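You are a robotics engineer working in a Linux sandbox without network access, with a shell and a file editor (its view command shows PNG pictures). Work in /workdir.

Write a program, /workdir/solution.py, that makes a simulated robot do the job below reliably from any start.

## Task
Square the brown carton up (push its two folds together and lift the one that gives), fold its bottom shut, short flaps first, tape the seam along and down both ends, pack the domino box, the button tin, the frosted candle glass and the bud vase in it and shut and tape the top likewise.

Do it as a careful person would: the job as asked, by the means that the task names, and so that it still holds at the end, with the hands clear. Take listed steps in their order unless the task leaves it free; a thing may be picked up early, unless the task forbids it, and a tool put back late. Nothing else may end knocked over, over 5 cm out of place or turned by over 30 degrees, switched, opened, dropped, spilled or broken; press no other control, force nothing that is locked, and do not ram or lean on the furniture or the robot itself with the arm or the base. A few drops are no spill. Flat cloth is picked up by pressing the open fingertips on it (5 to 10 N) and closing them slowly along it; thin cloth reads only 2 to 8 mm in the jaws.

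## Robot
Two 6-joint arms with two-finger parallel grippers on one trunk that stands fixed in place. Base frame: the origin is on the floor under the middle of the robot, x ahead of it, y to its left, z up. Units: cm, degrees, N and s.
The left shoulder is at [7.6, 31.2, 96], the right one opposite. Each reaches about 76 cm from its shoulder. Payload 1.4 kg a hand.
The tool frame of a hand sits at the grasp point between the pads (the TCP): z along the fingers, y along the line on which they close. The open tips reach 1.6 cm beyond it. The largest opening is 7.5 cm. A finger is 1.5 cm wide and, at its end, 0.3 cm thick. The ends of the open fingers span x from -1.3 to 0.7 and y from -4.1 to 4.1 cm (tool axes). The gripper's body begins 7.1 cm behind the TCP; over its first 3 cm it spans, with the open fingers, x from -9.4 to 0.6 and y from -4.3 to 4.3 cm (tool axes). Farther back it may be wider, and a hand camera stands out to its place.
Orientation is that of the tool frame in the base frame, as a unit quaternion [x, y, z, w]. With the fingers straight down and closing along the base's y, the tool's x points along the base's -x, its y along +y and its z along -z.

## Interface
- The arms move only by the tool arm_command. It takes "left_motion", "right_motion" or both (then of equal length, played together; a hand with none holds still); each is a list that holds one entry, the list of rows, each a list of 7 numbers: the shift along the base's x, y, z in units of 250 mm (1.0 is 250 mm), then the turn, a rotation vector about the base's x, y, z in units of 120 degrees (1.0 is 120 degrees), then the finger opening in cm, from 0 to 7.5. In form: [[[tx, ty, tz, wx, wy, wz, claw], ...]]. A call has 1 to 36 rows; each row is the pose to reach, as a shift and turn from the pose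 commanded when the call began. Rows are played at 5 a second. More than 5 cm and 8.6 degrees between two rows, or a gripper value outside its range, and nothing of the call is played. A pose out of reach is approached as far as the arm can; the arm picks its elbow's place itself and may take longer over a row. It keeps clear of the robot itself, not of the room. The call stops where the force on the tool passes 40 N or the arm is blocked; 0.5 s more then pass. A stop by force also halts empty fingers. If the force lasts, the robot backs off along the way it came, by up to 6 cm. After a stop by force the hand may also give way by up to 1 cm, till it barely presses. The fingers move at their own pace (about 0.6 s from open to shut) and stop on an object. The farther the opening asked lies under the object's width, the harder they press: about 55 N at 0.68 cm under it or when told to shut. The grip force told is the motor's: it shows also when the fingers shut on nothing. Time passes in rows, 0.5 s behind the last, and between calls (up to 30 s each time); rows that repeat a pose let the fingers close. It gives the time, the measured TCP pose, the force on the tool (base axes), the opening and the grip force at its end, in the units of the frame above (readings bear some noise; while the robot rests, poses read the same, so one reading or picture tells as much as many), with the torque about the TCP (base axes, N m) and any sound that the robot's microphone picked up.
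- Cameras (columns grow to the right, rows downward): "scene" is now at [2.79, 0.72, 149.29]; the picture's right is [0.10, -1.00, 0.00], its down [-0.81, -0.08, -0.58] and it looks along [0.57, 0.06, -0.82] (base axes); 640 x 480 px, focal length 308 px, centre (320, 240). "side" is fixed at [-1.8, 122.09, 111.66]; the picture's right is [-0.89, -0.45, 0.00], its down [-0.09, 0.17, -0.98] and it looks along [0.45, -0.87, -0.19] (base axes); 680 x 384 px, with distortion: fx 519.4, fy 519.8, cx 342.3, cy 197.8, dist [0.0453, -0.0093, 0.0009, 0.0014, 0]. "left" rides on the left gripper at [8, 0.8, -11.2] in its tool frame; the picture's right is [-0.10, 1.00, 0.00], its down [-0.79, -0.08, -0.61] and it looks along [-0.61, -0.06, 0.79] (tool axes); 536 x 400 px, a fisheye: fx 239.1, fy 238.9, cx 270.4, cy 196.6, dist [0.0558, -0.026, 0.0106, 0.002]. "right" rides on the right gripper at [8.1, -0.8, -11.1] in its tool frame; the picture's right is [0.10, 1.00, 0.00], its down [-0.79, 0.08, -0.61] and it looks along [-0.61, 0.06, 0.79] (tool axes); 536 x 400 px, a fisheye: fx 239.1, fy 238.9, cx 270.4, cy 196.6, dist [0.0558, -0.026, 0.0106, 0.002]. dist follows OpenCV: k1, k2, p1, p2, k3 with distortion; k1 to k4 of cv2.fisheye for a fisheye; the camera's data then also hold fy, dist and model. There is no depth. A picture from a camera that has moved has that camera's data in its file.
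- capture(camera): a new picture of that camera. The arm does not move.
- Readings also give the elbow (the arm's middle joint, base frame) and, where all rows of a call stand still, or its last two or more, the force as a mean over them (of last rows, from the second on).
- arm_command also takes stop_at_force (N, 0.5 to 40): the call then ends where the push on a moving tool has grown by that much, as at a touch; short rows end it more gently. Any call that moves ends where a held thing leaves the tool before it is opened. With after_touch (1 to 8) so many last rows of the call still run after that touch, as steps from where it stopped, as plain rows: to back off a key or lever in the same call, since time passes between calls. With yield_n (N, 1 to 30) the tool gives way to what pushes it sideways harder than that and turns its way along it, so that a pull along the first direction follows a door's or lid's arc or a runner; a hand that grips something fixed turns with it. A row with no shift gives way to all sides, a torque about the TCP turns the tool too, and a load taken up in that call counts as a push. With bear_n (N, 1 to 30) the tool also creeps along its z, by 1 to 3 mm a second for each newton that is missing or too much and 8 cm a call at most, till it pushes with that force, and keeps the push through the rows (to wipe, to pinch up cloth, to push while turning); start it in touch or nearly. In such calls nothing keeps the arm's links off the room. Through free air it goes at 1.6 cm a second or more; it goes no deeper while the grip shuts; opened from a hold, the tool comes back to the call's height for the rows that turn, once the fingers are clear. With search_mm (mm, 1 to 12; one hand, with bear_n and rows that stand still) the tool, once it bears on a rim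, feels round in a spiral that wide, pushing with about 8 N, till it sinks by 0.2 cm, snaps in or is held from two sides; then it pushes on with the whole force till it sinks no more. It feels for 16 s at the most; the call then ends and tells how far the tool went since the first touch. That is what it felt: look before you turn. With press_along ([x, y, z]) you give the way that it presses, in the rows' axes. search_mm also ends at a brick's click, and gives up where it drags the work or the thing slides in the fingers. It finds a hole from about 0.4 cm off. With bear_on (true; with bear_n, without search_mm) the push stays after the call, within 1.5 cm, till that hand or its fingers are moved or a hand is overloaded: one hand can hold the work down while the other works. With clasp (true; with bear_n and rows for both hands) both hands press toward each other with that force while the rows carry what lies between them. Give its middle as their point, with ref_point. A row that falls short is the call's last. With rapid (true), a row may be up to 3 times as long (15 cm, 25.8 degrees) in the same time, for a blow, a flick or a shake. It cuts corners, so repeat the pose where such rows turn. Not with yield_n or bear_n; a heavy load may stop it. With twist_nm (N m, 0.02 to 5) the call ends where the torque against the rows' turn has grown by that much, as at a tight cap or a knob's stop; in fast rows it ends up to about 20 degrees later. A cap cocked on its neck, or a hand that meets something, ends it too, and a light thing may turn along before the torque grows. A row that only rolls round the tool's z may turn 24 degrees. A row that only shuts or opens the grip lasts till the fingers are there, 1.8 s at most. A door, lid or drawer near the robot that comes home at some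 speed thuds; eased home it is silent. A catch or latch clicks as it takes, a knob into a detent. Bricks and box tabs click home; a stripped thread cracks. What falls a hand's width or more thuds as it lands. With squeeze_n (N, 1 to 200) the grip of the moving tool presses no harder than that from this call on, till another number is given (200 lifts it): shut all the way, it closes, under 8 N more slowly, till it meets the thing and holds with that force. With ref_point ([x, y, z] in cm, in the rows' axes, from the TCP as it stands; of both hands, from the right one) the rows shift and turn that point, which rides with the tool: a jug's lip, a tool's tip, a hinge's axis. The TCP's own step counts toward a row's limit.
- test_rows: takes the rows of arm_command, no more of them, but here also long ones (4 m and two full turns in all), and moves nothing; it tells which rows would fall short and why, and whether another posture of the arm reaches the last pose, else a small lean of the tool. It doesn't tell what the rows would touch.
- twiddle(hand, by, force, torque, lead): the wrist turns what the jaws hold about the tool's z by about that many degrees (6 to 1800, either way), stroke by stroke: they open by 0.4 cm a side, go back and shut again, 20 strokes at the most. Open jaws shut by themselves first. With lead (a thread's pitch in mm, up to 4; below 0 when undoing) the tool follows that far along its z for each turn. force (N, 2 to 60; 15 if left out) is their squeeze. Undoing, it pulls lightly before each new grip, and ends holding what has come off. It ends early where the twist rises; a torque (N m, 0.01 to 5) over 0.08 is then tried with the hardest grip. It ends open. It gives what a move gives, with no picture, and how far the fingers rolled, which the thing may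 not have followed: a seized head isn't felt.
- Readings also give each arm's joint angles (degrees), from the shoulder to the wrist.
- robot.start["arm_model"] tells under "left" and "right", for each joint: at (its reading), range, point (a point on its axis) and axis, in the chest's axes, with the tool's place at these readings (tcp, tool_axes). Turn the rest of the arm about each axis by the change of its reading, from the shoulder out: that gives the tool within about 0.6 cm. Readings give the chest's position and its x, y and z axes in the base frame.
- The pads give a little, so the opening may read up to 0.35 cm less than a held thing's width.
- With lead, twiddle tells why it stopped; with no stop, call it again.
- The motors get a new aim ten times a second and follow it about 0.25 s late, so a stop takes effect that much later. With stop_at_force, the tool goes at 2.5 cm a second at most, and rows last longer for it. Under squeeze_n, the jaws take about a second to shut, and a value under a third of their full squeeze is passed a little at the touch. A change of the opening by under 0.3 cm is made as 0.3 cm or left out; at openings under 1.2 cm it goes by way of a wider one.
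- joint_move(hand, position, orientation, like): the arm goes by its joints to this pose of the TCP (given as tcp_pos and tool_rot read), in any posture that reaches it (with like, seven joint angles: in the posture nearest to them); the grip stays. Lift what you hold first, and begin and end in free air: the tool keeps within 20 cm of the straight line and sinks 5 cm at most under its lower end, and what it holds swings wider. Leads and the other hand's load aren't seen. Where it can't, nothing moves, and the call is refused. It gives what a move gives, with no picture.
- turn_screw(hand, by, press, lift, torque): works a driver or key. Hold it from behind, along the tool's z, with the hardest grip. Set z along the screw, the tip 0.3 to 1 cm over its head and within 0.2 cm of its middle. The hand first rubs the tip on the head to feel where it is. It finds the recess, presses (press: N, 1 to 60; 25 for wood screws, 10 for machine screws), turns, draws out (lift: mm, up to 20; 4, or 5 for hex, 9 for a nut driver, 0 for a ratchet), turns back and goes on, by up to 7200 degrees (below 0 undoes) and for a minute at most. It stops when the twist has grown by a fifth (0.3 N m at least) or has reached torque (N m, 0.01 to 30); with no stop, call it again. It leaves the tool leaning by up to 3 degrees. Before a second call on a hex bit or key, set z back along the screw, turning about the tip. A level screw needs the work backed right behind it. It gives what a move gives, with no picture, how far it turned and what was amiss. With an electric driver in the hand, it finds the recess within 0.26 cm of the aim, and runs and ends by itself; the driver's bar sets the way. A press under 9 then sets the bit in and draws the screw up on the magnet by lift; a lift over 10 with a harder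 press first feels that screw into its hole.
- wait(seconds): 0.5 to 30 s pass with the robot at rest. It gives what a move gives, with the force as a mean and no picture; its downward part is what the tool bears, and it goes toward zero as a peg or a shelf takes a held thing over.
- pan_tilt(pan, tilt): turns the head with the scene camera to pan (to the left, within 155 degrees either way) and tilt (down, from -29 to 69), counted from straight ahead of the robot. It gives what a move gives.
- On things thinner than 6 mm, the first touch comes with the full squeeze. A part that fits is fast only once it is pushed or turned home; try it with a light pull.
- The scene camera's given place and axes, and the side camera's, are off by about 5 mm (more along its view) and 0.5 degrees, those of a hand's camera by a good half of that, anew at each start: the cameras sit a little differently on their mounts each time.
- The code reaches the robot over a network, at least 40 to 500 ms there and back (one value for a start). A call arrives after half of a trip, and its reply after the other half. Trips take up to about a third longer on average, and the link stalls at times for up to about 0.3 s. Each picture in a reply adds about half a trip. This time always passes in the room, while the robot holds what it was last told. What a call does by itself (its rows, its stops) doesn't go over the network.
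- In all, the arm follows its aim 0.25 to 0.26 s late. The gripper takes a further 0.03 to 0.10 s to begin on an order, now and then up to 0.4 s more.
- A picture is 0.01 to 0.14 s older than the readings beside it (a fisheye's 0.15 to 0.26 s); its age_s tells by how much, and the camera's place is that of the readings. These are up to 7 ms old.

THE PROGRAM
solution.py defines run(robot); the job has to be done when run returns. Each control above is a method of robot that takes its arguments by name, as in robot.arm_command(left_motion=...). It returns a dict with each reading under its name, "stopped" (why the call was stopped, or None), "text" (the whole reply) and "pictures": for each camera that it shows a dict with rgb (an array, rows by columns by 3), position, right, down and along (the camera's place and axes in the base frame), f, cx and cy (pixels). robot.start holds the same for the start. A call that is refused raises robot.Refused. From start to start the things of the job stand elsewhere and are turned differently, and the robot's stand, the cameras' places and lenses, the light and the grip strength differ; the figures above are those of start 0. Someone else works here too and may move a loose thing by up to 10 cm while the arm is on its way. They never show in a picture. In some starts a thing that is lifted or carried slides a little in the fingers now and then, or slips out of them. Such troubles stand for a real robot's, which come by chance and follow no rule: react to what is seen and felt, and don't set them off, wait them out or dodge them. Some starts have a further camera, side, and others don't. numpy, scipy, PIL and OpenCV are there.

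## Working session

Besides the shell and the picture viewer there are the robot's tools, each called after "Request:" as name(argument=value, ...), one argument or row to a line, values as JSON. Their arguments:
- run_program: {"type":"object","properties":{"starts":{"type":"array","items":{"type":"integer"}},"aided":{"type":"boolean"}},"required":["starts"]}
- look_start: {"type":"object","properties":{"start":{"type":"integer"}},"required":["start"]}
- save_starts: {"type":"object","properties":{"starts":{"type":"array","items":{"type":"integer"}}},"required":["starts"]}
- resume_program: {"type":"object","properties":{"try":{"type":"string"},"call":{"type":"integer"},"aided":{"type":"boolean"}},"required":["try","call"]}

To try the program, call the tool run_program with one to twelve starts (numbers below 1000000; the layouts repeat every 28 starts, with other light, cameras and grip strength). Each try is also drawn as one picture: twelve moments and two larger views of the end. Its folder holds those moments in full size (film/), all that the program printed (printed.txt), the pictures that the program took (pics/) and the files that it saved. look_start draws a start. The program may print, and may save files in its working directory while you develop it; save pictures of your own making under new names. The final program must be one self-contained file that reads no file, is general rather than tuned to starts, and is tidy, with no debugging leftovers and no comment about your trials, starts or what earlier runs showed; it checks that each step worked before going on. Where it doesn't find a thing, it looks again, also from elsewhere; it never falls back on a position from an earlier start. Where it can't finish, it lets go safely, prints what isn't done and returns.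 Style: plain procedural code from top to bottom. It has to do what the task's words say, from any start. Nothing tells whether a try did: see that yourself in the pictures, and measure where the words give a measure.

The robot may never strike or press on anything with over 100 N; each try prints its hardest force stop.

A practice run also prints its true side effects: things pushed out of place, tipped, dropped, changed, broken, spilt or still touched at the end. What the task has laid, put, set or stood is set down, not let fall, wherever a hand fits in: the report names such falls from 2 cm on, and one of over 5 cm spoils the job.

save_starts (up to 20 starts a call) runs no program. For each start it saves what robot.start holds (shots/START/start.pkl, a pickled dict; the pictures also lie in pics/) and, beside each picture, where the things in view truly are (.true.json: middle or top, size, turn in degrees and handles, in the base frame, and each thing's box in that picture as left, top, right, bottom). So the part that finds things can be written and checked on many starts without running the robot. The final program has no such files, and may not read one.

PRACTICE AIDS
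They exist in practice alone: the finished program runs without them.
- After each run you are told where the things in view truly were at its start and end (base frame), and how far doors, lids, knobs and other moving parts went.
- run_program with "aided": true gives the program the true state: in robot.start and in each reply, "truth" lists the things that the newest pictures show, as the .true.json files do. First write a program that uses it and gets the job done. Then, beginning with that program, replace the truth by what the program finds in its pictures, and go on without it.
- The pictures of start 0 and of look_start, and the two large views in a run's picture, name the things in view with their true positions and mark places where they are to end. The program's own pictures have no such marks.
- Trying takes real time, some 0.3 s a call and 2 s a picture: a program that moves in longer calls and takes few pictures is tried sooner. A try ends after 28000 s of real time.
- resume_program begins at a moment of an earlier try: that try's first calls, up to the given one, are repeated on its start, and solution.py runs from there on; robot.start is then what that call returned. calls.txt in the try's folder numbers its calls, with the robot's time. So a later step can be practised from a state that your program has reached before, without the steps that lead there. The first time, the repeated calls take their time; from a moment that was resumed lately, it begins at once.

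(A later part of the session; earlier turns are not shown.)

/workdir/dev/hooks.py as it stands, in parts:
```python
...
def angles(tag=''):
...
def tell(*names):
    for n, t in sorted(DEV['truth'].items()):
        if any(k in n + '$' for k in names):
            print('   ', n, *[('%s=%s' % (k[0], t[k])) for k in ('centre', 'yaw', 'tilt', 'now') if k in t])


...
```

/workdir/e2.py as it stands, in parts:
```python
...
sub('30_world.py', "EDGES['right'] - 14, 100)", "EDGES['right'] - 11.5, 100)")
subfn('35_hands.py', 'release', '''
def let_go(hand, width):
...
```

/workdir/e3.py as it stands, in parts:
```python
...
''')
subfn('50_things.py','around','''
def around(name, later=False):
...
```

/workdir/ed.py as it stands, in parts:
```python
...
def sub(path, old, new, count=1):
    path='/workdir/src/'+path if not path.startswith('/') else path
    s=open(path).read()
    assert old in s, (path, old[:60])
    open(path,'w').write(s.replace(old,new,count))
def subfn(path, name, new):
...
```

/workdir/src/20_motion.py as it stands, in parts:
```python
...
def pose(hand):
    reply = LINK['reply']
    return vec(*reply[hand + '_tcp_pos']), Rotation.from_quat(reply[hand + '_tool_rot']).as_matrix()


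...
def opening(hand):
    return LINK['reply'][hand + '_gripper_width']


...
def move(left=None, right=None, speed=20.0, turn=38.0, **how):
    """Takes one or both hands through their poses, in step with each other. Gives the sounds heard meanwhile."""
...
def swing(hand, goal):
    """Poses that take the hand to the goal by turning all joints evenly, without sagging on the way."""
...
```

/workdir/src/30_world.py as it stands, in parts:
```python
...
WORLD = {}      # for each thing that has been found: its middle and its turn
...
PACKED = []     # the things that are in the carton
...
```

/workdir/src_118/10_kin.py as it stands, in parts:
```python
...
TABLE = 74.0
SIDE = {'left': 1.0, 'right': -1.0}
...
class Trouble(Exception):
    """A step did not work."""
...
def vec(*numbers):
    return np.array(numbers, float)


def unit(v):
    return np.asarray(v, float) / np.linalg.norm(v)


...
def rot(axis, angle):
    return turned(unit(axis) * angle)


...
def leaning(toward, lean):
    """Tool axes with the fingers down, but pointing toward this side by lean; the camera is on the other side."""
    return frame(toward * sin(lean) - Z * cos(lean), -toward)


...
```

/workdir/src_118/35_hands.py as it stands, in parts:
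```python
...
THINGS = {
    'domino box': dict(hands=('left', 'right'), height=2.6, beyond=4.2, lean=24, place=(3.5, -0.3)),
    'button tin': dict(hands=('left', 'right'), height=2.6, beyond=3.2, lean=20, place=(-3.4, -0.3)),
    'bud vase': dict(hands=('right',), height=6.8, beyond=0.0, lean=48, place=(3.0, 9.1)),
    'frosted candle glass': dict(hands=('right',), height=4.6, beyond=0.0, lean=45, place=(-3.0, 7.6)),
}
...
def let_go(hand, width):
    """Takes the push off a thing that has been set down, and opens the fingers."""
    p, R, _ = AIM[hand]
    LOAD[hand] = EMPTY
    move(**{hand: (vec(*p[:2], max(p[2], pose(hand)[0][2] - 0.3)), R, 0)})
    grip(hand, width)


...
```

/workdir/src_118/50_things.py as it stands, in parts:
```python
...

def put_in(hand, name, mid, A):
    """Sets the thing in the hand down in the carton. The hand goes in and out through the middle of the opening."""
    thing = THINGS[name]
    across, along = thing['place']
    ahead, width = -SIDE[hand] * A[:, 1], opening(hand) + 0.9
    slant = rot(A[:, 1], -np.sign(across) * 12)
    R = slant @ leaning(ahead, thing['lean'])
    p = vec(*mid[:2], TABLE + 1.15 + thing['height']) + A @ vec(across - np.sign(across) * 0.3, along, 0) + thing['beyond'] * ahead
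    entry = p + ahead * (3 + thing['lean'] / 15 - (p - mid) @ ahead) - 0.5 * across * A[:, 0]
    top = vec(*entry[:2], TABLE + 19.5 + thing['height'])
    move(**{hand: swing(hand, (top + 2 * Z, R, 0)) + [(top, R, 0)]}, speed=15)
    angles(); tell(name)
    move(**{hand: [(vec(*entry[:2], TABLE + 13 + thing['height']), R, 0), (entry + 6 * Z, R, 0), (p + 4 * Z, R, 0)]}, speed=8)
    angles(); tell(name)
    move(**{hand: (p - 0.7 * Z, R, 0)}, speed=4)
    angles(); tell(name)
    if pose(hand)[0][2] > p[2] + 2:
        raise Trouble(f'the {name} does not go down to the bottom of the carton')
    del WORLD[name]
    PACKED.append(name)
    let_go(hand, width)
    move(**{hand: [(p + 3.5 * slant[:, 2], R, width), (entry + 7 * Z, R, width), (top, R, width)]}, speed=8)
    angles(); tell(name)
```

```bash
cd /workdir && cat > e_tmp.py <<'EOF'
from ed import *
subfn('50_things.py','put_in','''def put_in(hand, name, mid, A):
    """Sets the thing in the hand down in the carton, close to the wall; where it lands on something, closer still.

    The hand goes in and out through the middle of the opening."""
    thing = THINGS[name]
    spot = A @ vec(*thing['place'], 0)
    ahead, width = -SIDE[hand] * A[:, 1], opening(hand) + 0.9
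    slant = rot(A[:, 1], -np.sign(thing['place'][0]) * 12)
    R = slant @ leaning(ahead, thing['lean'])
    p = vec(*mid[:2], TABLE + 1.15 + thing['height']) + spot + thing['beyond'] * ahead
    entry = vec(*mid[:2], p[2]) + (2.2 + thing['lean'] / 12) * ahead + 0.35 * thing['place'][0] * A[:, 0]
    top = vec(*entry[:2], TABLE + 19.5 + thing['height'])
    move(**{hand: swing(hand, (top + 2 * Z, R, 0)) + [(top, R, 0)]}, speed=15)
    angles(); tell(name)
    move(**{hand: [(entry + 12 * Z, R, 0), (entry + 6 * Z, R, 0), (p + 4 * Z, R, 0)]}, speed=8)
    for _ in range(3):
        angles(); tell(name)
        move(**{hand: (p - 0.7 * Z, R, 0)}, speed=4)
        angles(); tell(name)
        if pose(hand)[0][2] < p[2] + 1.7:
            break
        move(**{hand: [(p + 4.7 * Z, R, 0), (p + 4.7 * Z + 1.2 * unit(spot), R, 0)]}, speed=6)
        p = p + 1.2 * unit(spot)
    else:
        move(**{hand: [(entry + 7 * Z, R, 0), (top, R, 0)]}, speed=8)
        raise Trouble(f'the {name} does not go down to the bottom of the carton')
    del WORLD[name]
    PACKED.append(name)
    let_go(hand, width)
    move(**{hand: [(p + 3.5 * slant[:, 2], R, width), (entry + 7 * Z, R, width), (top, R, width)]}, speed=8)
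    angles(); tell(name)
''')
sub('35_hands.py',"beyond=4.2, lean=24, place=(3.5, -0.3)","beyond=3.9, lean=24, place=(3.9, -0.3)")
sub('35_hands.py',"place=(-3.4, -0.3)","place=(-3.8, -0.3)")
sub('35_hands.py',"place=(3.0, 9.1)","place=(2.7, 9.1)")
sub('35_hands.py',"place=(-3.0, 7.6)","place=(-2.7, 7.8)")
EOF
python e_tmp.py; grep -v '^#' runs/120_start18/log.txt | awk '/MARK 13/{f=1} /MARK 14/{f=0} /MARK 21/{f=1} f' | grep -v "^ROLL\|wall\|look\|hand sees\|width\|red tape\|body" | cut -c1-150; for r in runs/120_*; do echo $r $(grep "^tape " $r/log.txt) $(grep -c "^    body" $r/log.txt); done
```

```text
MARK 13 seal  234 t=511
    see 5995/0.97 (1) [48.1  0.6 86.6] turn 76.0 shear -2.0 flaps [50.0, 49.0, 91.0, 94.0] ERR [-0. -0. -0.] 0.5 max 0.3
MARK 13 seal  248 t=537
    see 5998/0.98 (1) [48.2  0.6 86.6] turn 76.6 shear -2.0 flaps [50.0, 49.0, 91.0, 94.0] ERR [ 0. -0. -0.] 1.1 max 0.3
    see 6009/0.98 (1) [48.1  0.6 86.6] turn 76.2 shear -2.0 flaps [50.0, 49.0, 91.0, 94.0] ERR [-0.1  0.  -0. ] 0.7 max 0.3
held 9.8 [48.1  0.2 78.1 -2.  63.  87.  90.  90. ] [-0.1 -0.4  1.9]
IN 
Trouble: the flaps do not lie shut
MARK 13 seal  274 t=612
    see 6013/0.98 (1) [48.  -0.1 86.6] turn 78.1 shear -2.0 flaps [50.0, 50.0, 91.0, 94.0] ERR [-0.  -0.1 -0. ] 0.5 max 0.4
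    see 6025/0.98 (1) [48.1 -0.1 86.6] turn 78.1 shear -2.0 flaps [50.0, 50.0, 94.0, 94.0] ERR [ 0.  -0.1 -0. ] 0.5 max 0.4
held 9.5 [47.8 -0.1 77.5 -2.  92.2 90.  90.8 90. ] [-0.3  0.1 -0.6]
MARK aim 290 t=653
roller [ 0.4 -1.4] 7.7
MARK half 309 t=687
MARK 13 seal  340 t=768
    see 6029/0.99 5844/0.96 (2) [47.8  0.1 86.6] turn 77.3 shear -2.0 flaps [91.0, 90.0, 90.0, 90.0] ERR [-0.1 -0.1  0. ] -0.4 max 0.4
tape 9988888888888888888888888888888888888888888999888
MARK 21 seal  531 t=1194
    see 4882/0.99 (1) [44.9  2.7 79.1] turn 77.1 shear -2.0 flaps [48.0, 48.0, 84.0, 90.0] ERR [-0.  -0.1 -0.1] -1.3 max 0.5
MARK 21 seal  545 t=1220
    see 4877/0.99 (1) [44.9  2.7 79.1] turn 77.1 shear -2.0 flaps [48.0, 48.0, 84.0, 90.0] ERR [-0.  -0.1 -0.1] -1.3 max 0.5
    see 4874/0.99 (1) [44.9  2.7 79.1] turn 77.1 shear -2.0 flaps [48.0, 48.0, 84.0, 90.0] ERR [-0.  -0.1 -0.1] -1.3 max 0.5
held 9.9 [44.7  2.  80.7 -2.  91.5 46.5 90.  90. ] [-0.2 -0.7  3.6]
IN 
Trouble: the flaps do not lie shut
MARK 21 seal  571 t=1296
    see 4687/0.99 (1) [44.5  1.6 79.1] turn 81.8 shear -2.0 flaps [36.0, 48.0, 84.0, 92.0] ERR [ 0.  -0.1 -0.1] -1.8 max 0.4
    see 4714/0.99 (1) [44.5  1.6 79.1] turn 81.6 shear -2.0 flaps [36.0, 48.0, 84.0, 92.0] ERR [ 0.  -0.1 -0.1] -2.0 max 0.5
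held 8.5 [44.5  1.6 81.8 -2.  90.  90.  90.  90. ] [0.  0.  0.2]
MARK aim 587 t=1338
roller [ 0.4 -1.4] 6.8
MARK half 607 t=1374
MARK 21 seal  636 t=1454
    see 4906/0.99 4826/0.98 (2) [44.5  1.6 79.1] turn 81.8 shear -2.0 flaps [90.0, 82.0, 90.0, 90.0] ERR [ 0.1 -0.1 -0.1] -1.7 max 0.5
tape 9988888888888888888888888888888999999999999999999
MARK 22 move_gun gun home 638 t=1454
MARK 22 move_gun gun home 651 t=1479
The carton is packed and taped shut.
END 652 t=1479
runs/120_start11 tape 9988988889898898899989999988888888888999888999999 18
runs/120_start12 tape 9999999999999999889999999999999999999999999999989 tape 9999999999999999999999999999999999999999999999999 18
runs/120_start17 tape 9988888889888888888888888888888888888888888888778 tape 9888888888888888988888888888889888888888999999999 18
runs/120_start18 tape 9988888888888888888888888888888888888888888999888 tape 9988888888888888888888888888888999999999999999999 18
runs/120_start23 tape 8998888888888888888888888888888888888888888888788 tape 8988888889888888888888888888888888888888889999999 18
runs/120_start27 tape 9998888888889888888888898888888888888888899998877 tape 9999888899988889889888888889999999999999999999999 15
runs/120_start3 tape 9999989999998898888888888888988898888888888888889 17
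runs/120_start5 tape 9988888888888888888888888888888888888888889999988 tape 9998889988888888988888888999998999999999999999999 18
```

```bash
cd /workdir && wc -l src/*.py && cat src/50_things.py src/60_job.py
```

```text
  179 src/10_kin.py
  151 src/20_motion.py
   42 src/30_world.py
  353 src/32_vision.py
  106 src/35_hands.py
  255 src/40_carton.py
   61 src/42_turn.py
  159 src/45_tape.py
  189 src/50_things.py
  256 src/60_job.py
 1751 total


# ---------------------------------------------------------------- the things to pack

def footprint(name):
    """Balls that cover a thing's foot."""
    (middle, axes, half) = block_of(name)
    return np.array([(*(middle + f * (half[0] - half[1] + 0.6) * axes[:, 0])[:2], TABLE, half[1]) for f in (-1, 0, 1)])


def grasp_pose(name, place, hold):
    """The hand's pose for a hold (way round, lean, way beyond the middle, skew, slant) of a thing at a place."""
    (middle, turn), (way, lean, beyond, skew, slant) = place, hold
    along = rot(Z, turn + way) @ X
    p = vec(*middle[:2], TABLE + THINGS[name]['height'] + abs(slant) / 35) + beyond * along
    return p, rot(along, slant) @ leaning(rot(Z, skew) @ along, lean)


def around(name, later=False):
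    """The blocks that stand around a thing: now, or later when its turn to be packed has come."""
    gone = ['carton', 'tape gun'] + list(THINGS)[:list(THINGS).index(name)] if later else []
    come = [(vec(*PLACES['packing'], TABLE), np.eye(3), vec(9, 12.5, 18)), block_of('tape gun', PLACES['gun ready'])] if later else []
    return [block_of(other) for other in WORLD if other not in gone + [name]] + come + [side_wall()]


def ease(hand, p, R, blocks, width=7.5):
    """How much room, in cm, a pose leaves to the joints' ends and to everything around."""
    joints = min(room(hand, p, R), room(hand, p + 5 * Z, R) + 4) / 4
    if joints < 0.5:
        return joints - 5
    fist = hand_balls(hand, p, R, width)
    balls = np.vstack([fist, arm_balls(hand, p, R)])
    gaps = [gap_to_block(balls, *block) for block in blocks]
    return min(2.5, joints, *gaps, (balls[:, 2] - balls[:, 3]).min() - TABLE + 1, gap_to_trunk(fist))


def best_holds(hand, name, place, holds, blocks):
    """The holds that will do, each behind its worth and its hand, the best first."""
    rated = [(ease(hand, *grasp_pose(name, place, hold), blocks), hold) for hold in holds]
    return sorted(((gap - abs(hold[1] - 35) / 100 - abs(hold[2]) / 20 - abs(hold[3]) / 15 - abs(hold[4]) / 8, hand, hold)
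                   for gap, hold in rated if gap > 1), reverse=True)


def packing_holds(name, later=False):
    thing = THINGS[name]
    turns = itertools.product(range(-90, 91, 10), [0]) if is_round(name) else itertools.product((0, 180), (0, -12, 12))
    holds = [(way, thing['lean'], thing['beyond'], skew, 0) for way, skew in turns]
    return sorted((found for hand in thing['hands'] for found in best_holds(hand, name, WORLD[name], holds, around(name, later))),
                  reverse=True)


def any_holds(hand, name, place, blocks):
    end = SIZE[name][0] / 2 - 2
    if is_round(name):
        holds = itertools.product(range(-90, 91, 15), (20, 35, 45, 52, 60), [0], [0], [0])
    else:
        holds = itertools.product((0, 180), (0, 15, 30, 42, 52), (0, -end, end), (0, -12, 12, -22, 22), (0, -14, 14))
    return best_holds(hand, name, place, holds, blocks)


def free_spots(name, zones):
    """Spots on the table that are clear of the zones and of all else, with their distance from the nearest."""
    blocks = zones + around(name)
    spots = []
    for x, y in itertools.product(np.arange(28, 70, 3.0), np.arange(-56, 57, 3.0)):
        ball = vec(x, y, TABLE + 0.5, SIZE[name][0] / 2)[None]
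        gap = min(*(gap_to_block(ball, *block) for block in blocks), inside_table(ball[0]) - ball[0, 3] - 2)
        if gap > 2 and min(np.hypot(x - 6, y - 30), np.hypot(x - 6, y + 30)) < 63:
            spots.append((min(gap, 6), vec(x, y)))
    return spots


def plan_shift(name, zones, handy_only):
    """A hand, a hold and a new place for a thing; if may be, one where it can be taken for packing."""
    thing, plans = THINGS[name], []
    spots, now, later = free_spots(name, zones), around(name), around(name, True)
    for hand in SIDE:
        holds, packer = any_holds(hand, name, WORLD[name], now), hand if hand in thing['hands'] else OTHER[hand]
        for (worth, _, hold), (gap, spot) in itertools.product(holds[:1] + holds[1:9:3], spots):
            outward = bearing(spot - vec(6, 30 * SIDE[packer]))
            for swivel in (0, -25, 25):
                place = (spot, outward + swivel - hold[0])
                there = ease(hand, *grasp_pose(name, place, (*hold[:3], 0, 0)), now)
                if there > 1.2:
                    handy = ease(packer, *grasp_pose(name, place, (hold[0], thing['lean'], thing['beyond'], 0, 0)), later)
                    far = np.linalg.norm(spot - WORLD[name][0][:2])
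                    use = min(handy, 2) if handy > 1.5 else -np.linalg.norm(spot - vec(6, 30 * SIDE[packer])) / 3
                    if handy > 1.5 or not handy_only:
                        plans.append((worth + there + use + gap / 3 - far / 40 - abs(swivel) / 100, hand, hold, place))
    return max(plans, key=lambda plan: plan[0])[1:] if plans else None


def shift(name, zones, handy_only=False):
    """Puts a thing where it is out of the zones and handy. Tells whether there was a way to take hold of it."""
    plan = plan_shift(name, zones, handy_only)
    print('plan', name, plan)
    if plan:
        hand, hold, place = plan
        take(hand, name, *grasp_pose(name, WORLD[name], hold))
        rise(hand, 0)
        set_down(hand, *grasp_pose(name, place, (*hold[:3], 0, 0)))
        WORLD[name] = (place[0], 0 if is_round(name) else place[1])
        rest(hand)
    return bool(plan)


def plan_draw(name):
    """A hand, its axes and a way along which a flat thing can be drawn to where it can be gripped."""
    (middle, turn), blocks, plans = WORLD[name], around(name), []
    top = vec(*middle[:2], TABLE + SIZE[name][2])
    for heading in range(75, 286, 15):
        for far in range(2, 25, 2):
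            way = far * rot(Z, heading) @ X
            if min(gap_to_block(footprint(name) + vec(*way, 0), *block) for block in blocks) < 0.9:
                break
            holds = [any_holds(hand, name, (top + way, turn), blocks)[:1] for hand in SIDE] if far % 4 == 0 else []
            plans += [(worth - far / 8, way) for found in holds for worth, *_ in found]
    for _, way in sorted(plans, key=lambda plan: -plan[0]):
        poses = []
        for hand, lean, roll in itertools.product(SIDE, (35, 45, 55), (-90, 0, 90)):
            R = leaning(unit(top - vec(6, 30 * SIDE[hand], top[2])), lean) @ rot(Z, roll)
            poses.append((min(ease(hand, top + f * way - 1.5 * R[:, 2], R, blocks, 0) for f in (0, 0.5, 1)) - lean / 200, hand, R))
        gap, hand, R = max(poses, key=lambda one: one[0])
        if gap > 1:
            return hand, R, way
    return None


def draw_nearer(name):
    """Presses on a flat thing that cannot be gripped where it lies, and slides it over the table."""
    plan = None if is_round(name) else plan_draw(name)
    print('draw', name, plan)
    if plan:
        hand, R, way = plan
        top = vec(*WORLD[name][0][:2], TABLE + SIZE[name][2])

        def on(f, up, down=0.0):
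            return tips_at(hand, top + f * way + up * Z, R, 0, down * (0.4 * unit(way) * (f > 0) - Z))
        move(**{hand: swing(hand, hover(hand, *on(0, 0))) + [on(0, 7), on(0, 2)]})
        move(**{hand: on(0, 0, 4)}, speed=3)
        move(**{hand: [on(0.1, 0, 4), on(1, 0, 4)]}, speed=5)
        move(**{hand: on(1, 1)}, speed=8)
        rise(hand, 0)
        rest(hand)
        WORLD[name] = (top + way, WORLD[name][1])
    return bool(plan)


def free_up(name, zones):
    """For a thing that no hand can grip: moves off its nearest neighbour, or else slides it to a better place."""
    middle = WORLD[name][0][:2]
    if any(any_holds(hand, name, WORLD[name], around(name)) for hand in SIDE):
        return False
    near = (vec(*middle, TABLE) - 3 * X, np.eye(3), vec(14, 14, 5))
    apart = sorted((np.linalg.norm(WORLD[other][0][:2] - middle), other) for other in THINGS if other in WORLD and other != name)
    return any(shift(other, zones + [near]) for far, other in apart if far < 13) or draw_nearer(name)


def put_in(hand, name, mid, A):
    """Sets the thing in the hand down in the carton, close to the wall; where it lands on something, closer still.

    The hand goes in and out through the middle of the opening."""
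    thing = THINGS[name]
    spot = A @ vec(*thing['place'], 0)
    ahead, width = -SIDE[hand] * A[:, 1], opening(hand) + 0.9
    slant = rot(A[:, 1], -np.sign(thing['place'][0]) * 12)
    R = slant @ leaning(ahead, thing['lean'])
    p = vec(*mid[:2], TABLE + 1.15 + thing['height']) + spot + thing['beyond'] * ahead
    entry = vec(*mid[:2], p[2]) + (2.2 + thing['lean'] / 12) * ahead + 0.35 * thing['place'][0] * A[:, 0]
    top = vec(*entry[:2], TABLE + 19.5 + thing['height'])
    move(**{hand: swing(hand, (top + 2 * Z, R, 0)) + [(top, R, 0)]}, speed=15)
    angles(); tell(name)
    move(**{hand: [(entry + 12 * Z, R, 0), (entry + 6 * Z, R, 0), (p + 4 * Z, R, 0)]}, speed=8)
    for _ in range(3):
        angles(); tell(name)
        move(**{hand: (p - 0.7 * Z, R, 0)}, speed=4)
        angles(); tell(name)
        if pose(hand)[0][2] < p[2] + 1.7:
            break
        move(**{hand: [(p + 4.7 * Z, R, 0), (p + 4.7 * Z + 1.2 * unit(spot), R, 0)]}, speed=6)
        p = p + 1.2 * unit(spot)
    else:
        move(**{hand: [(entry + 7 * Z, R, 0), (top, R, 0)]}, speed=8)
        raise Trouble(f'the {name} does not go down to the bottom of the carton')
    del WORLD[name]
    PACKED.append(name)
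    let_go(hand, width)
    move(**{hand: [(p + 3.5 * slant[:, 2], R, width), (entry + 7 * Z, R, width), (top, R, width)]}, speed=8)
    angles(); tell(name)


# ---------------------------------------------------------------- the job

def choose_places():
    """Places for the work on the carton: within both arms' reach, on the table, and clear of the shakers."""
    (ahead, beside), flat, nearest = WORLD['tall shaker'][0][:2], CARTON['mid'], EDGES['near']
    folding = vec(max(42.0, nearest + 9.5), min(-3.5, beside - 21))
    PLACES.update(flat=vec(np.clip(flat[0], max(43.5, nearest + 11.5), np.clip(nearest + 28, 45, 48)), beside - 34.5, TABLE),
                  folding=folding, packing=vec(max(43.0, folding[0]), folding[1]))
    for end, least, across in (('bottom', 46.0, min(0.0, beside - np.interp(ahead, (33, 39), (30.5, 20)))), ('top', nearest + 13, min(2.0, beside - 20))):
        PLACES[end] = vec(max(least, 6 + np.sqrt(49 ** 2 - (across + 30) ** 2)), across)


def gun_ease(place, hold):
    return ease('right', *gun_grasp(place, *hold), [side_wall()])


def gun_place(turns, *holds):
    """A place for the gun, as far right as the wall and the wrist allow for these holds."""
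    ahead = max(32.0, EDGES['near'] + 12)
    for aside, turn in itertools.product(np.arange(13, 24, 0.5), turns):
        middle = vec(ahead, EDGES['right'] + aside, 0) - rot(Z, turn) @ HANDLE
        if min(gun_ease((middle, turn + off), hold) for hold in holds for off in (-6, 3)) > 1.2:
            return middle[:2], turn
    raise Trouble('there is no place for the tape gun')


def work_zones():
    """Blocks on the table that the carton and the hands are going to sweep."""
    start, turn, goal = vec(*CARTON['mid'][:2], TABLE), CARTON['turn'], PLACES['flat']
    zones = [(start + f * (goal - start), rot(Z, (1 - f) * turn), vec(12.6, 18.7, 5)) for f in np.arange(1, 7) / 6]
    return zones + [(goal + 3.5 * X, np.eye(3), vec(8, 29, 5)), (vec(45.5, PLACES['folding'][1] + 1, TABLE), np.eye(3), vec(13, 17.5, 5)),
                    block_of('tape gun', PLACES['gun ready'])]


# Each of the following steps looks first. It tells that its work is done, or else it does the next part of it.

def survey():
    rest('left', 'right')
    call('pan_tilt', pan=0, tilt=55)
    look_for('carton', 'tape gun', 'tall shaker')
    choose_places(); print(PLACES)
    calibrate()
    EDGES.clear()
    look_for('carton', 'tape gun', *THINGS)
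    PLACES.update({'gun aside': gun_place([5], CARRYING), 'gun ready': gun_place(range(10, 60, 2), CARRYING, WORKING)}); print(PLACES['gun aside'], PLACES['gun ready'])
    return True


def move_gun(place):
    """Lays the tape gun at one of its places. If it has come to lie a little askew there, the hand aims off the other way."""
    look_for('tape gun')
    middle, turn = found = WORLD['tape gun']
    to = PLACES.get(place, found)
    askew = wrap(turn - to[1])
    there = np.linalg.norm(middle[:2] - to[0][:2]) < 3 and abs(askew) < 15
    if there and (place != 'gun ready' or gun_ease(found, WORKING) > -0.5):
        return True
    take('right', 'tape gun', *gun_grasp(found, *CARRYING))
    PLACES.setdefault('gun home', found)
    move(right=shifted('right', 4 * Z), speed=6)
    lower('right', *gun_grasp((to[0], to[1] - np.clip(askew, -10, 10) * there), *CARRYING))
    WORLD['tape gun'] = to
    rest('right')


def make_room():
    """Takes the things out of the way, as far as that can be done."""
    see_carton()
    look()
    zones = work_zones()
    in_the_way = [name for name in THINGS if min(gap_to_block(footprint(name), *zone) for zone in zones) < 1]
    return not (any(shift(name, zones) for name in in_the_way) or any(free_up(name, zones) for name in in_the_way))


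def place_flat():
    mid, _ = see_carton()
    off, turn = PLACES['flat'][:2] - mid[:2], wrap(CARTON['turn'])
    if -2.5 < off[0] < 1.5 and abs(off[1]) < 1.5 and abs(turn) < 6:
        return True
    part = min(1.0, 38 / max(abs(turn), 1))
    to = vec(*(mid[:2] + part * off), TABLE)
    expect(mid=to, turn=turn * (1 - part))
    drag(vec(*mid[:2], TABLE), to, -part * turn)
    rest('left', 'right')


def prepare(name):
    """While the carton is still flat: puts a thing where it can be taken for packing, as far as that can be done."""
    look_for(name)
    return packing_holds(name, later=True) or not (shift(name, work_zones(), handy_only=True) or free_up(name, work_zones()))


def open_carton(widths):
    """Squares the flat carton up, stands it bottom up, and folds the first short flap, which keeps it square."""
    mid, A = see_carton()
    shear, goal = CARTON['shear'], vec(*PLACES['folding'], TABLE + 12.6)
    across = 7.67 * rot(Z, shear) @ X
    if CARTON['stance'] is STANDING:
        if abs(shear) < 15 and CARTON['flaps'][2] > 55:
            return True
        take_far_flap(mid + A @ across + 5.1 * Z, A, goal + across + 5.1 * Z)
    elif shear > -70 and np.abs(mid - PLACES['flat'])[:2].max() < 7 and abs(wrap(CARTON['turn'])) < 20:
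        expect(stance=STANDING, mid=goal, turn=0.0)
        stand_up(mid + A @ (LYING @ across - 5.1 * X), A, goal + across + 5.1 * Z)
    else:
        if place_flat():
            expect(mid=mid + 2 * A[:, 1], shear=-55.0)
            square_up(vec(*mid[:2], TABLE), A, next(widths))
            rest('left', 'right')
        return False
    expect(mid=goal, turn=0.0, shear=-5.0)
    if shear < -20:
        bend_walls(goal, shear); mark('bent')
    expect(shear=-2.0, flaps=[0, 0, 75, 0])
    fold_first(goal, CARTON['flaps'][2])
    rest('left', 'right')


def in_place(mid, A, place, turn, slack, bring=turn_carton):
    """Tells whether the standing carton is at a place, within so many cm and degrees. If not, it is brought there.

    A flap and the arm give before the carton slides, so a short pull on a flap aims beyond the place."""
    off, askew = place - mid[:2], wrap(turn - CARTON['turn'])
    if np.linalg.norm(off) < slack[0] and abs(askew) < slack[1]:
        return True
    expect(mid=place, turn=turn)
    beyond = bring is turn_carton and abs(askew) < 25
    bring(mid, A, vec(*(place + beyond * capped(off, 1.8)), mid[2]), rot(Z, turn + beyond * np.clip(askew / 2, -3, 3)))
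    rest('left', 'right')
    return False


def shut_short_flaps():
    """Folds the short flaps in. At the top, things are under the left one, so a long flap has to keep it down."""
    mid, A = see_carton()
    (far, near, left, right), top = CARTON['flaps'], CARTON['shut']
    if min(left, right) > 70:
        return True
    if not in_place(mid, A, PLACES['packing' if top else 'folding'], 0.0, (4.5, 13)):
        return False
    if left < 25:
        expect(flaps=[far, near, 50, right])
        fold('left', mid, A, Y)
    elif right < 25:
        expect(flaps=[far, near, left, 50])
        fold('right', mid, A, -Y, 30)
    elif right < 70 or not top:
        expect(flaps=[far, near, 55 if top else 90, 90])
        crease_down(mid, A, left=97 if top else 165, right=165)
    else:
        expect(flaps=[28, near, 86, 86])
        catch_short(mid, A)
    rest('left', 'right')


def shut_long_flaps(folded):
    mid, A = see_carton()
    flaps, top = list(CARTON['flaps']), CARTON['shut']
    sides = [side for side in ((0, 1) if top else (1, 0)) if side not in folded or (flaps[side] < 43 and folded.count(side) < 3)]
    if not sides:
        return True
    if not folded and not in_place(mid, A, PLACES['top' if top else 'bottom'], TAPING, (3, 8)):
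        return False
    flaps[sides[0]] = 48
    expect(flaps=flaps)
    fold(('left', 'right')[sides[0]], mid, A, (X, -X)[sides[0]])
    folded.append(sides[0])
    rest('left', 'right')


def seal(strokes):
    """Tapes the flaps shut. While the tape leaves a gap, one more stroke is made a little to the side."""
    mid, A = see_carton()
    if strokes and min(CARTON['flaps'][:2]) > 70 and tape_missing(mid, A) < 1:
        return True
    if len(strokes) < 5 and in_place(mid, A, PLACES['top' if CARTON['shut'] else 'bottom'], TAPING, (3.5, 5), steer) and move_gun('gun ready'):
        take('right', 'tape gun', *gun_grasp(WORLD['tape gun'], *WORKING))
        move(right=shifted('right', 4 * Z), speed=6)
        move(right=shifted('right', 18 * Z), speed=12)
        tape(*see_carton(), strokes)
        set_down('right', *TAKEN['right'])
        rest('left', 'right')


def turn_over():
    mid, A = see_carton()
    if CARTON['stance'] is ON_END:
        expect(stance=STANDING, mid=PLACES['packing'], turn=0.0)
        set_upright(mid + 11.17 * Z - 4.7 * A[:, 0], A, PLACES['packing'])
    elif CARTON['shut']:
        return in_place(mid, A, PLACES['packing'], 0.0, (3.5, 10))
    elif in_place(mid, A, vec(48.5, PLACES['folding'][1] + 1), 88.0, (2.5, 7.5), steer):
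        expect(stance=ON_END, shut=True, mid=PLACES['folding'] + vec(2, 2.5), turn=CARTON['turn'] - 90, flaps=[0, 0, 0, 0])
        tip_over(mid, A, PLACES['folding'] + vec(2, 2.5))
    rest('left', 'right')


def pack(name):
    mid, A = see_carton()
    if name in PACKED or not in_place(mid, A, PLACES['packing'], 0.0, (4.5, 13)):
        return name in PACKED
    look_for(name)
    holds = packing_holds(name)
    print('pack hold', holds[:1])
    if holds:
        _, hand, hold = holds[0]
        take(hand, name, *grasp_pose(name, WORLD[name], hold))
        rise(hand, 0)
        put_in(hand, name, mid, A)
        rest(hand)
    elif not (shift(name, []) or free_up(name, [])):
        raise Trouble(f'there is no way to take hold of the {name}')


def insist(tries, step, *arguments):
    """Repeats a step till it finds its work done, and tells whether it did. After a mishap the hands let go first."""
    mishap = False
    for number in range(tries + 1):
        try:
            if mishap:
                withdraw()
            mishap = False
            if number < tries and step(*arguments):
                return True
        except Trouble as trouble:
            print('Trouble:', trouble)
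            mishap = True
    return False


def run(robot):
    dev_begin(robot)
    widths = itertools.cycle(((0.4, 1.3), (0.4, 1.05), (0.4, 1.55), (0.0, 1.3), (0.7, 1.3)))
    work = [('finding the things', 3, survey),
            ('laying the tape gun aside', 6, move_gun, 'gun aside'),
            ('making room', 12, make_room),
            ('sliding the flat carton into place', 8, place_flat),
            *[(f'laying the {name} ready', 6, prepare, name) for name in THINGS],
            ('making room', 6, make_room),
            ('squaring the carton up', 14, open_carton, widths),
            ('folding the short bottom flaps', 8, shut_short_flaps),
            ('folding the long bottom flaps', 10, shut_long_flaps, []),
            ('taping the bottom', 11, seal, []),
            ('turning the carton over', 11, turn_over),
            *[(f'packing the {name}', 9, pack, name) for name in THINGS],
            ('folding the short top flaps', 10, shut_short_flaps),
            ('folding the long top flaps', 10, shut_long_flaps, []),
            ('taping the top', 11, seal, [])]
    while work and insist(*work[0][1:]):
        del work[0]
    undone = [task[0] for task in work]
    if not insist(6, move_gun, 'gun home'):
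        undone.append('putting the tape gun back')
    print('Not done: ' + ', '.join(undone) if undone else 'The carton is packed and taped shut.')
```

```bash
cd /workdir && cat src/20_motion.py src/30_world.py src/35_hands.py
```

```text
# ---------------------------------------------------------------- moving

LINK = {}       # the robot and its last reply
AIM = {}        # for each hand: the pose that is wanted
SENT = {}       # the pose that was commanded for it
HEADING = {}    # the way that each joint last went, from -1 to 1
LOAD = {}       # the weight in the hand, and its place in the tool's axes
TAKEN = {}      # the pose at which the hand took that weight up
EMPTY = (0.0, np.zeros(3))


def begin(robot):
    LINK.update(robot=robot, reply=robot.start)
    for hand in SIDE:
        AIM[hand] = (*pose(hand), float(np.clip(opening(hand), 0, 7.5)))
        SENT[hand] = pose(hand)
        HEADING[hand], LOAD[hand] = np.zeros(6), EMPTY


def call(name, **arguments):
    robot = LINK['robot']
    try:
        reply = getattr(robot, name)(**arguments)
    except robot.Refused as refusal:
        raise Trouble(f'the robot refused: {refusal}')
    if 'left_tcp_pos' in reply:
        LINK['reply'] = reply
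    return reply


def pose(hand):
    reply = LINK['reply']
    return vec(*reply[hand + '_tcp_pos']), Rotation.from_quat(reply[hand + '_tool_rot']).as_matrix()


def fingertips(hand):
    p, R = pose(hand)
    return p + 1.5 * R[:, 2]


def opening(hand):
    return LINK['reply'][hand + '_gripper_width']


def between(a, b, f):
    return a[0] + f * (b[0] - a[0]), turned(f * rotvec(b[1] @ a[1].T)) @ a[1]


def rows_apart(a, b, shift, turn):
    return max(np.linalg.norm(b[0] - a[0]) / shift, np.linalg.norm(rotvec(b[1] @ a[1].T)) / turn)


def lead(hand, before, after):
    """The command that takes the hand to a pose: each joint is sent ahead by what friction and load keep it back."""
    q = joints_for(hand, *after[:2])[0]
    way = HEADING[hand] = np.clip(HEADING[hand] + (q - joints_for(hand, *before[:2])[0]) / 0.3, -1, 1)
    reach = np.linalg.norm(after[0][:2] - 10 * after[1][:2, 2] - vec(6, 30 * SIDE[hand]))
    lag = vec(0.25, 0.026 * reach, 0.6 if way[2] > 0 else 0.95, 1.2, 0.75, 0.75)
    q = q + way * lag + bending(hand, q, LOAD[hand][0] * Z, LOAD[hand][1])
    return (*chain(hand, np.clip(q, LOW + 0.5, HIGH - 0.5))[:2], after[2])


def send(hand):
    """Commands a hand's pose outright. Rows count from the commanded pose, and one that falls short shifts it."""
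    call('joint_move', hand=hand, position=SENT[hand][0].tolist(), like=LINK['reply'][hand + '_joint angles'],
         orientation=Rotation.from_matrix(SENT[hand][1]).as_quat().tolist())


def halt(hands, stopped):
    """After a call that ended early: makes the poses at which the hands stand their commanded ones, as a stop does."""
    for hand in SIDE if stopped else hands:
        SENT[hand], AIM[hand], HEADING[hand] = pose(hand), (*pose(hand), AIM[hand][2]), np.zeros(6)
        if not stopped:
            send(hand)


def move(left=None, right=None, speed=20.0, turn=38.0, **how):
    """Takes one or both hands through their poses, in step with each other. Gives the sounds heard meanwhile."""
    ways = {hand: way if isinstance(way, list) else [way] for hand, way in (('left', left), ('right', right)) if way}
    track = {hand: [] for hand in ways}
    for k in range(max(map(len, ways.values()))):
        start = dict(AIM)
        goal = {hand: way[min(k, len(way) - 1)] for hand, way in ways.items()}
        count = int(max(rows_apart(start[hand], goal[hand], speed / 5, turn / 5) for hand in ways) + 0.999) or 1
        for f in np.arange(1, count + 1) / count:
            step = {}
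            for hand in ways:
                p, R = between(start[hand], goal[hand], f)
                before, AIM[hand] = AIM[hand], (p, reachable(hand, p, R), goal[hand][2])
                step[hand] = (track[hand][-1] if track[hand] else SENT[hand], lead(hand, before, AIM[hand]))
            parts = int(max(rows_apart(*pair, 4.9, 8.5) for pair in step.values())) + 1
            for hand, (a, b) in step.items():
                track[hand] += [(*between(a, b, part / parts), b[2]) for part in range(1, parts + 1)]
    sounds = ''
    for first in range(0, len(next(iter(track.values()))), 36):
        rows = {hand + '_motion': [[[*((p - SENT[hand][0]) / 25).tolist(), *(rotvec(R @ SENT[hand][1].T) / 120).tolist(),
                                     float(g)] for p, R, g in track[hand][first:first + 36]]] for hand in ways}
        reply = call('arm_command', **rows, **how)
        sounds += str(reply.get('heard', ''))
        if reply['stopped'] or 'out of reach' in reply['text']:
            halt(ways, reply['stopped'])
            raise Trouble(reply['stopped'] or 'a pose was out of reach')
        SENT.update({hand: track[hand][first:first + 36][-1][:2] for hand in ways})
    return sounds


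def swing(hand, goal):
    """Poses that take the hand to the goal by turning all joints evenly, without sagging on the way."""
    start = AIM[hand]
    q0, q1 = (joints_for(hand, *end[:2])[0] for end in (start, goal))
    count = int(np.abs(q1 - q0).max() / 12) + 1
    way = []
    for f in np.arange(1, count + 1) / count:
        p, R = chain(hand, q0 + f * (q1 - q0))[:2]
        way.append((vec(*p[:2], max(p[2], start[0][2] + f * (goal[0][2] - start[0][2]))), R, goal[2]))
    return way


def grip(hand, width, force=30):
    """Opens or shuts the fingers where they are, and tells how wide they stand."""
    try:
        move(**{hand: [(*AIM[hand][:2], width)] * 2}, squeeze_n=force)
    except Trouble:
        if abs(opening(hand) - width) > 0.5:
            raise
    return opening(hand)


def rest(*hands):
    """Takes the hands out to the sides, where they hide little."""
    move(**{hand: swing(hand, (vec(30, 42 * SIDE[hand], 106), leaning(X, 20), 7.5)) for hand in hands}, speed=24)
    for hand in hands:
        if rows_apart(pose(hand), AIM[hand], 0.8, 2.2) > 1:
            send(hand)


def shifted(hand, by, width=None):
    p, R, g = AIM[hand]
    return p + by, R, g if width is None else width


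def felt(hand, at=(0, 0, 1.3)):
    """The force with which a point of the tool pushes, from how far the joints stand off their aim."""
    p, R = pose(hand)
    q = joints_for(hand, p, R)[0]
    _, _, points, axes = chain(hand, q)
    torque = STIFFNESS * np.radians(joints_for(hand, *AIM[hand][:2])[0] - q)
    trust = vec(1, 1, 1, 4, 6, 6)
    return np.linalg.lstsq(np.cross(axes, (p + R @ at - points) / 100) * trust[:, None], torque * trust, rcond=None)[0]


# ---------------------------------------------------------------- what stands on the table

SIZE = {
    'domino box': (11.0, 5.0, 3.4), 'button tin': (8.5, 5.2, 3.4), 'frosted candle glass': (5.4, 5.4, 6.4),
    'bud vase': (4.8, 4.8, 7.2), 'tape gun': (30.7, 12.5, 5.8), 'tall shaker': (7.6, 3.9, 9.5),
    'short shaker': (6.0, 3.9, 5.5), 'leaflet': (1.0, 42.0, 29.7),
}
WORLD = {}      # for each thing that has been found: its middle and its turn
EDGES = {}      # the table's near, right and left edge
PACKED = []     # the things that are in the carton
PLACES = {}     # where the carton is to be for each kind of work
CARTON = {}     # how the carton was last seen
GUESSES = []    # how it may have become since

# How the carton's axes (across, along, toward the end being worked on) lie in each of its stances.
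LYING = np.column_stack([Z, Y, -X])
STANDING = np.eye(3)
ON_END = np.column_stack([-Y, Z, -X])
FLAT = 88.7     # the shear of the flat carton
TAPING = 79.0   # the carton's turn for taping, at which the gun's arm reaches both ends and passes the other arm


def block_of(name, place=None):
    """The middle, axes and half sizes of a block round a thing, where it stands or at another place."""
    (middle, turn), size = place or WORLD[name], vec(*SIZE[name])
    axes = rot(Z, turn) @ rot(Y, 30 * (name == 'leaflet'))
    return vec(*middle[:2], TABLE) + axes[:, 2] * size[2] / 2, axes, size / 2


def side_wall():
    """The room's wall that runs along the table's right edge, as a block."""
    return vec(50, EDGES['right'] - 11.5, 100), np.eye(3), vec(80, 10, 100)


def is_round(name):
    return SIZE[name][0] == SIZE[name][1]


def inside_table(p):
    return np.min([p[0] - EDGES['near'], p[1] - EDGES['right'], EDGES['left'] - p[1]], axis=0)


# ---------------------------------------------------------------- taking things and setting them down

# For each thing: the hands that can pack it; its grip for that (height, way beyond its middle, lean); its place in the carton.
THINGS = {
    'domino box': dict(hands=('left', 'right'), height=2.6, beyond=3.9, lean=24, place=(3.9, -0.3)),
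    'button tin': dict(hands=('left', 'right'), height=2.6, beyond=3.2, lean=20, place=(-3.8, -0.3)),
    'bud vase': dict(hands=('right',), height=6.8, beyond=0.0, lean=48, place=(2.7, 9.1)),
    'frosted candle glass': dict(hands=('right',), height=4.6, beyond=0.0, lean=45, place=(-2.7, 7.8)),
}
# The width that the fingers read, their squeeze, the weight, and how far ahead of the thing's middle that bears.
HANDLING = {
    'domino box': (4.85, 30, 1.8, 0), 'button tin': (5.05, 30, 1.0, 0), 'bud vase': (2.55, 30, 1.0, 0),
    'frosted candle glass': (5.25, 30, 1.0, 0), 'tape gun': (2.1, 200, 5.5, 3),
}
CARRY = 101.0
TRIED = {}      # where each thing lay when a hand last went for it


def hover(hand, p, R, width):
    """A pose at carrying height over p, drawn in toward the shoulder as far as the arm's reach asks."""
    p = vec(*p[:2], max(CARRY, p[2]))
    inward = unit(vec(6, 30 * SIDE[hand], p[2]) - p)
    for _ in range(20):
        if joints_for(hand, p, R)[0][2] > 40:
            break
        p = p + inward
    return p, reachable(hand, p, R), width


def rise(hand, width):
    """Lifts the hand straight up, and on to carrying height."""
    p, R, _ = AIM[hand]
    move(**{hand: (p + 3 * Z, R, width)}, speed=8)
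    move(**{hand: [(p + 9 * Z, reachable(hand, p + 9 * Z, R), width), hover(hand, p + 9 * Z, R, width)]}, speed=15)


def seen_aside(hand, name):
    """How far the hand's camera sees a thing off its place, square to the line of sight; None if it is not there."""
    pic = picture(hand)
    claim(pic, parts_of('leaflet'))
    shows, (middle, turn) = fit_thing(pic, name, WORLD[name], reach=5)
    off = vec(*(middle - WORLD[name][0][:2]), 0)
    sight = unit(vec(*middle, TABLE + SIZE[name][2] / 2) - pic['position'])
    aside = unit(pose(hand)[1][:, 1] * vec(1, 1, 0))
    aside = aside * (off @ aside) if name == 'tape gun' else off - sight * (off @ sight)
    print('hand sees', name, shows * 10, off, turn - WORLD[name][1], aside)
    there = shows > 0.12 and np.linalg.norm(aside) < 2.8 and np.linalg.norm(off) < 5.5 and abs(turn - WORLD[name][1]) < 16
    return aside if there else None


def take(hand, name, p, R):
    """Takes hold of a thing. The hand's camera has to see it there, unless it has lain there since the last try."""
    (middle, turn), (width, squeeze, weight, ahead) = WORLD[name], HANDLING[name]
    before, TRIED[name] = TRIED.get(name, vec(0, 0)), middle[:2]
    over = vec(*p[:2], TABLE + SIZE[name][2] + 3)
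    move(**{hand: swing(hand, hover(hand, p, R, 7.5)) + [(over + 2 * Z, R, 7.5), (over, R, 7.5)]})
    aside = seen_aside(hand, name)
    if aside is None and np.linalg.norm(before - middle[:2]) > 1:
        raise Trouble(f'the {name} is not where it was')
    aside = 0 * Z if aside is None else 0.6 * aside
    move(**{hand: [(over + aside - Z, R, 7.5), (p + aside, R, 7.5)]}, speed=6)
    grip(hand, 0, squeeze)
    print('width', name, opening(hand) * 10); tell(name)
    if abs(opening(hand) - width) > 0.7:
        raise Trouble(f'the {name} was missed')
    TAKEN[hand] = (p + aside, R)
    LOAD[hand] = (weight, R.T @ (vec(*middle[:2], p[2]) + ahead * rot(Z, turn) @ X - p))


def let_go(hand, width):
    """Takes the push off a thing that has been set down, and opens the fingers."""
    p, R, _ = AIM[hand]
    LOAD[hand] = EMPTY
    move(**{hand: (vec(*p[:2], max(p[2], pose(hand)[0][2] - 0.3)), R, 0)})
    grip(hand, width)


def lower(hand, p, R):
    """Lowers the thing in the hand the last bit, lets go when the table bears it, and rises."""
    move(**{hand: (p + 4 * Z, R, 0)}, speed=10, turn=30)
    move(**{hand: (p - 0.2 * Z, R, 0)}, speed=4)
    let_go(hand, 7.5)
    rise(hand, 7.5)


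def set_down(hand, p, R):
    move(**{hand: swing(hand, hover(hand, p, R, 0)) + [(p + 9 * Z, reachable(hand, p + 9 * Z, R), 0)]}, speed=15, turn=35)
    lower(hand, p, R)


def withdraw():
    """After a mishap: backs both hands off, puts back what one of them still carries, and takes them out to the sides."""
    ways = {}
    for hand in SIDE:
        LOAD[hand] = LOAD[hand] if opening(hand) > 1.2 else EMPTY
        (p, R), empty = pose(hand), LOAD[hand] is EMPTY
        width, back = min(opening(hand) + 2.2, 7.5) * empty, p + 2 * Z - 2.5 * R[:, 2]
        top = hover(hand, vec(*back[:2], 104 if empty else min(p[2] + 14, 116)), R, width)
        ways[hand] = [(p, R, AIM[hand][2])] + [(p, R, width)] * 4 + [(back, R, width), (vec(*back[:2], (back[2] + top[0][2]) / 2), R, width), top]
    move(**ways, speed=10)
    for hand in SIDE:
        if LOAD[hand] is not EMPTY:
            set_down(hand, *TAKEN[hand])
    rest('left', 'right')
```

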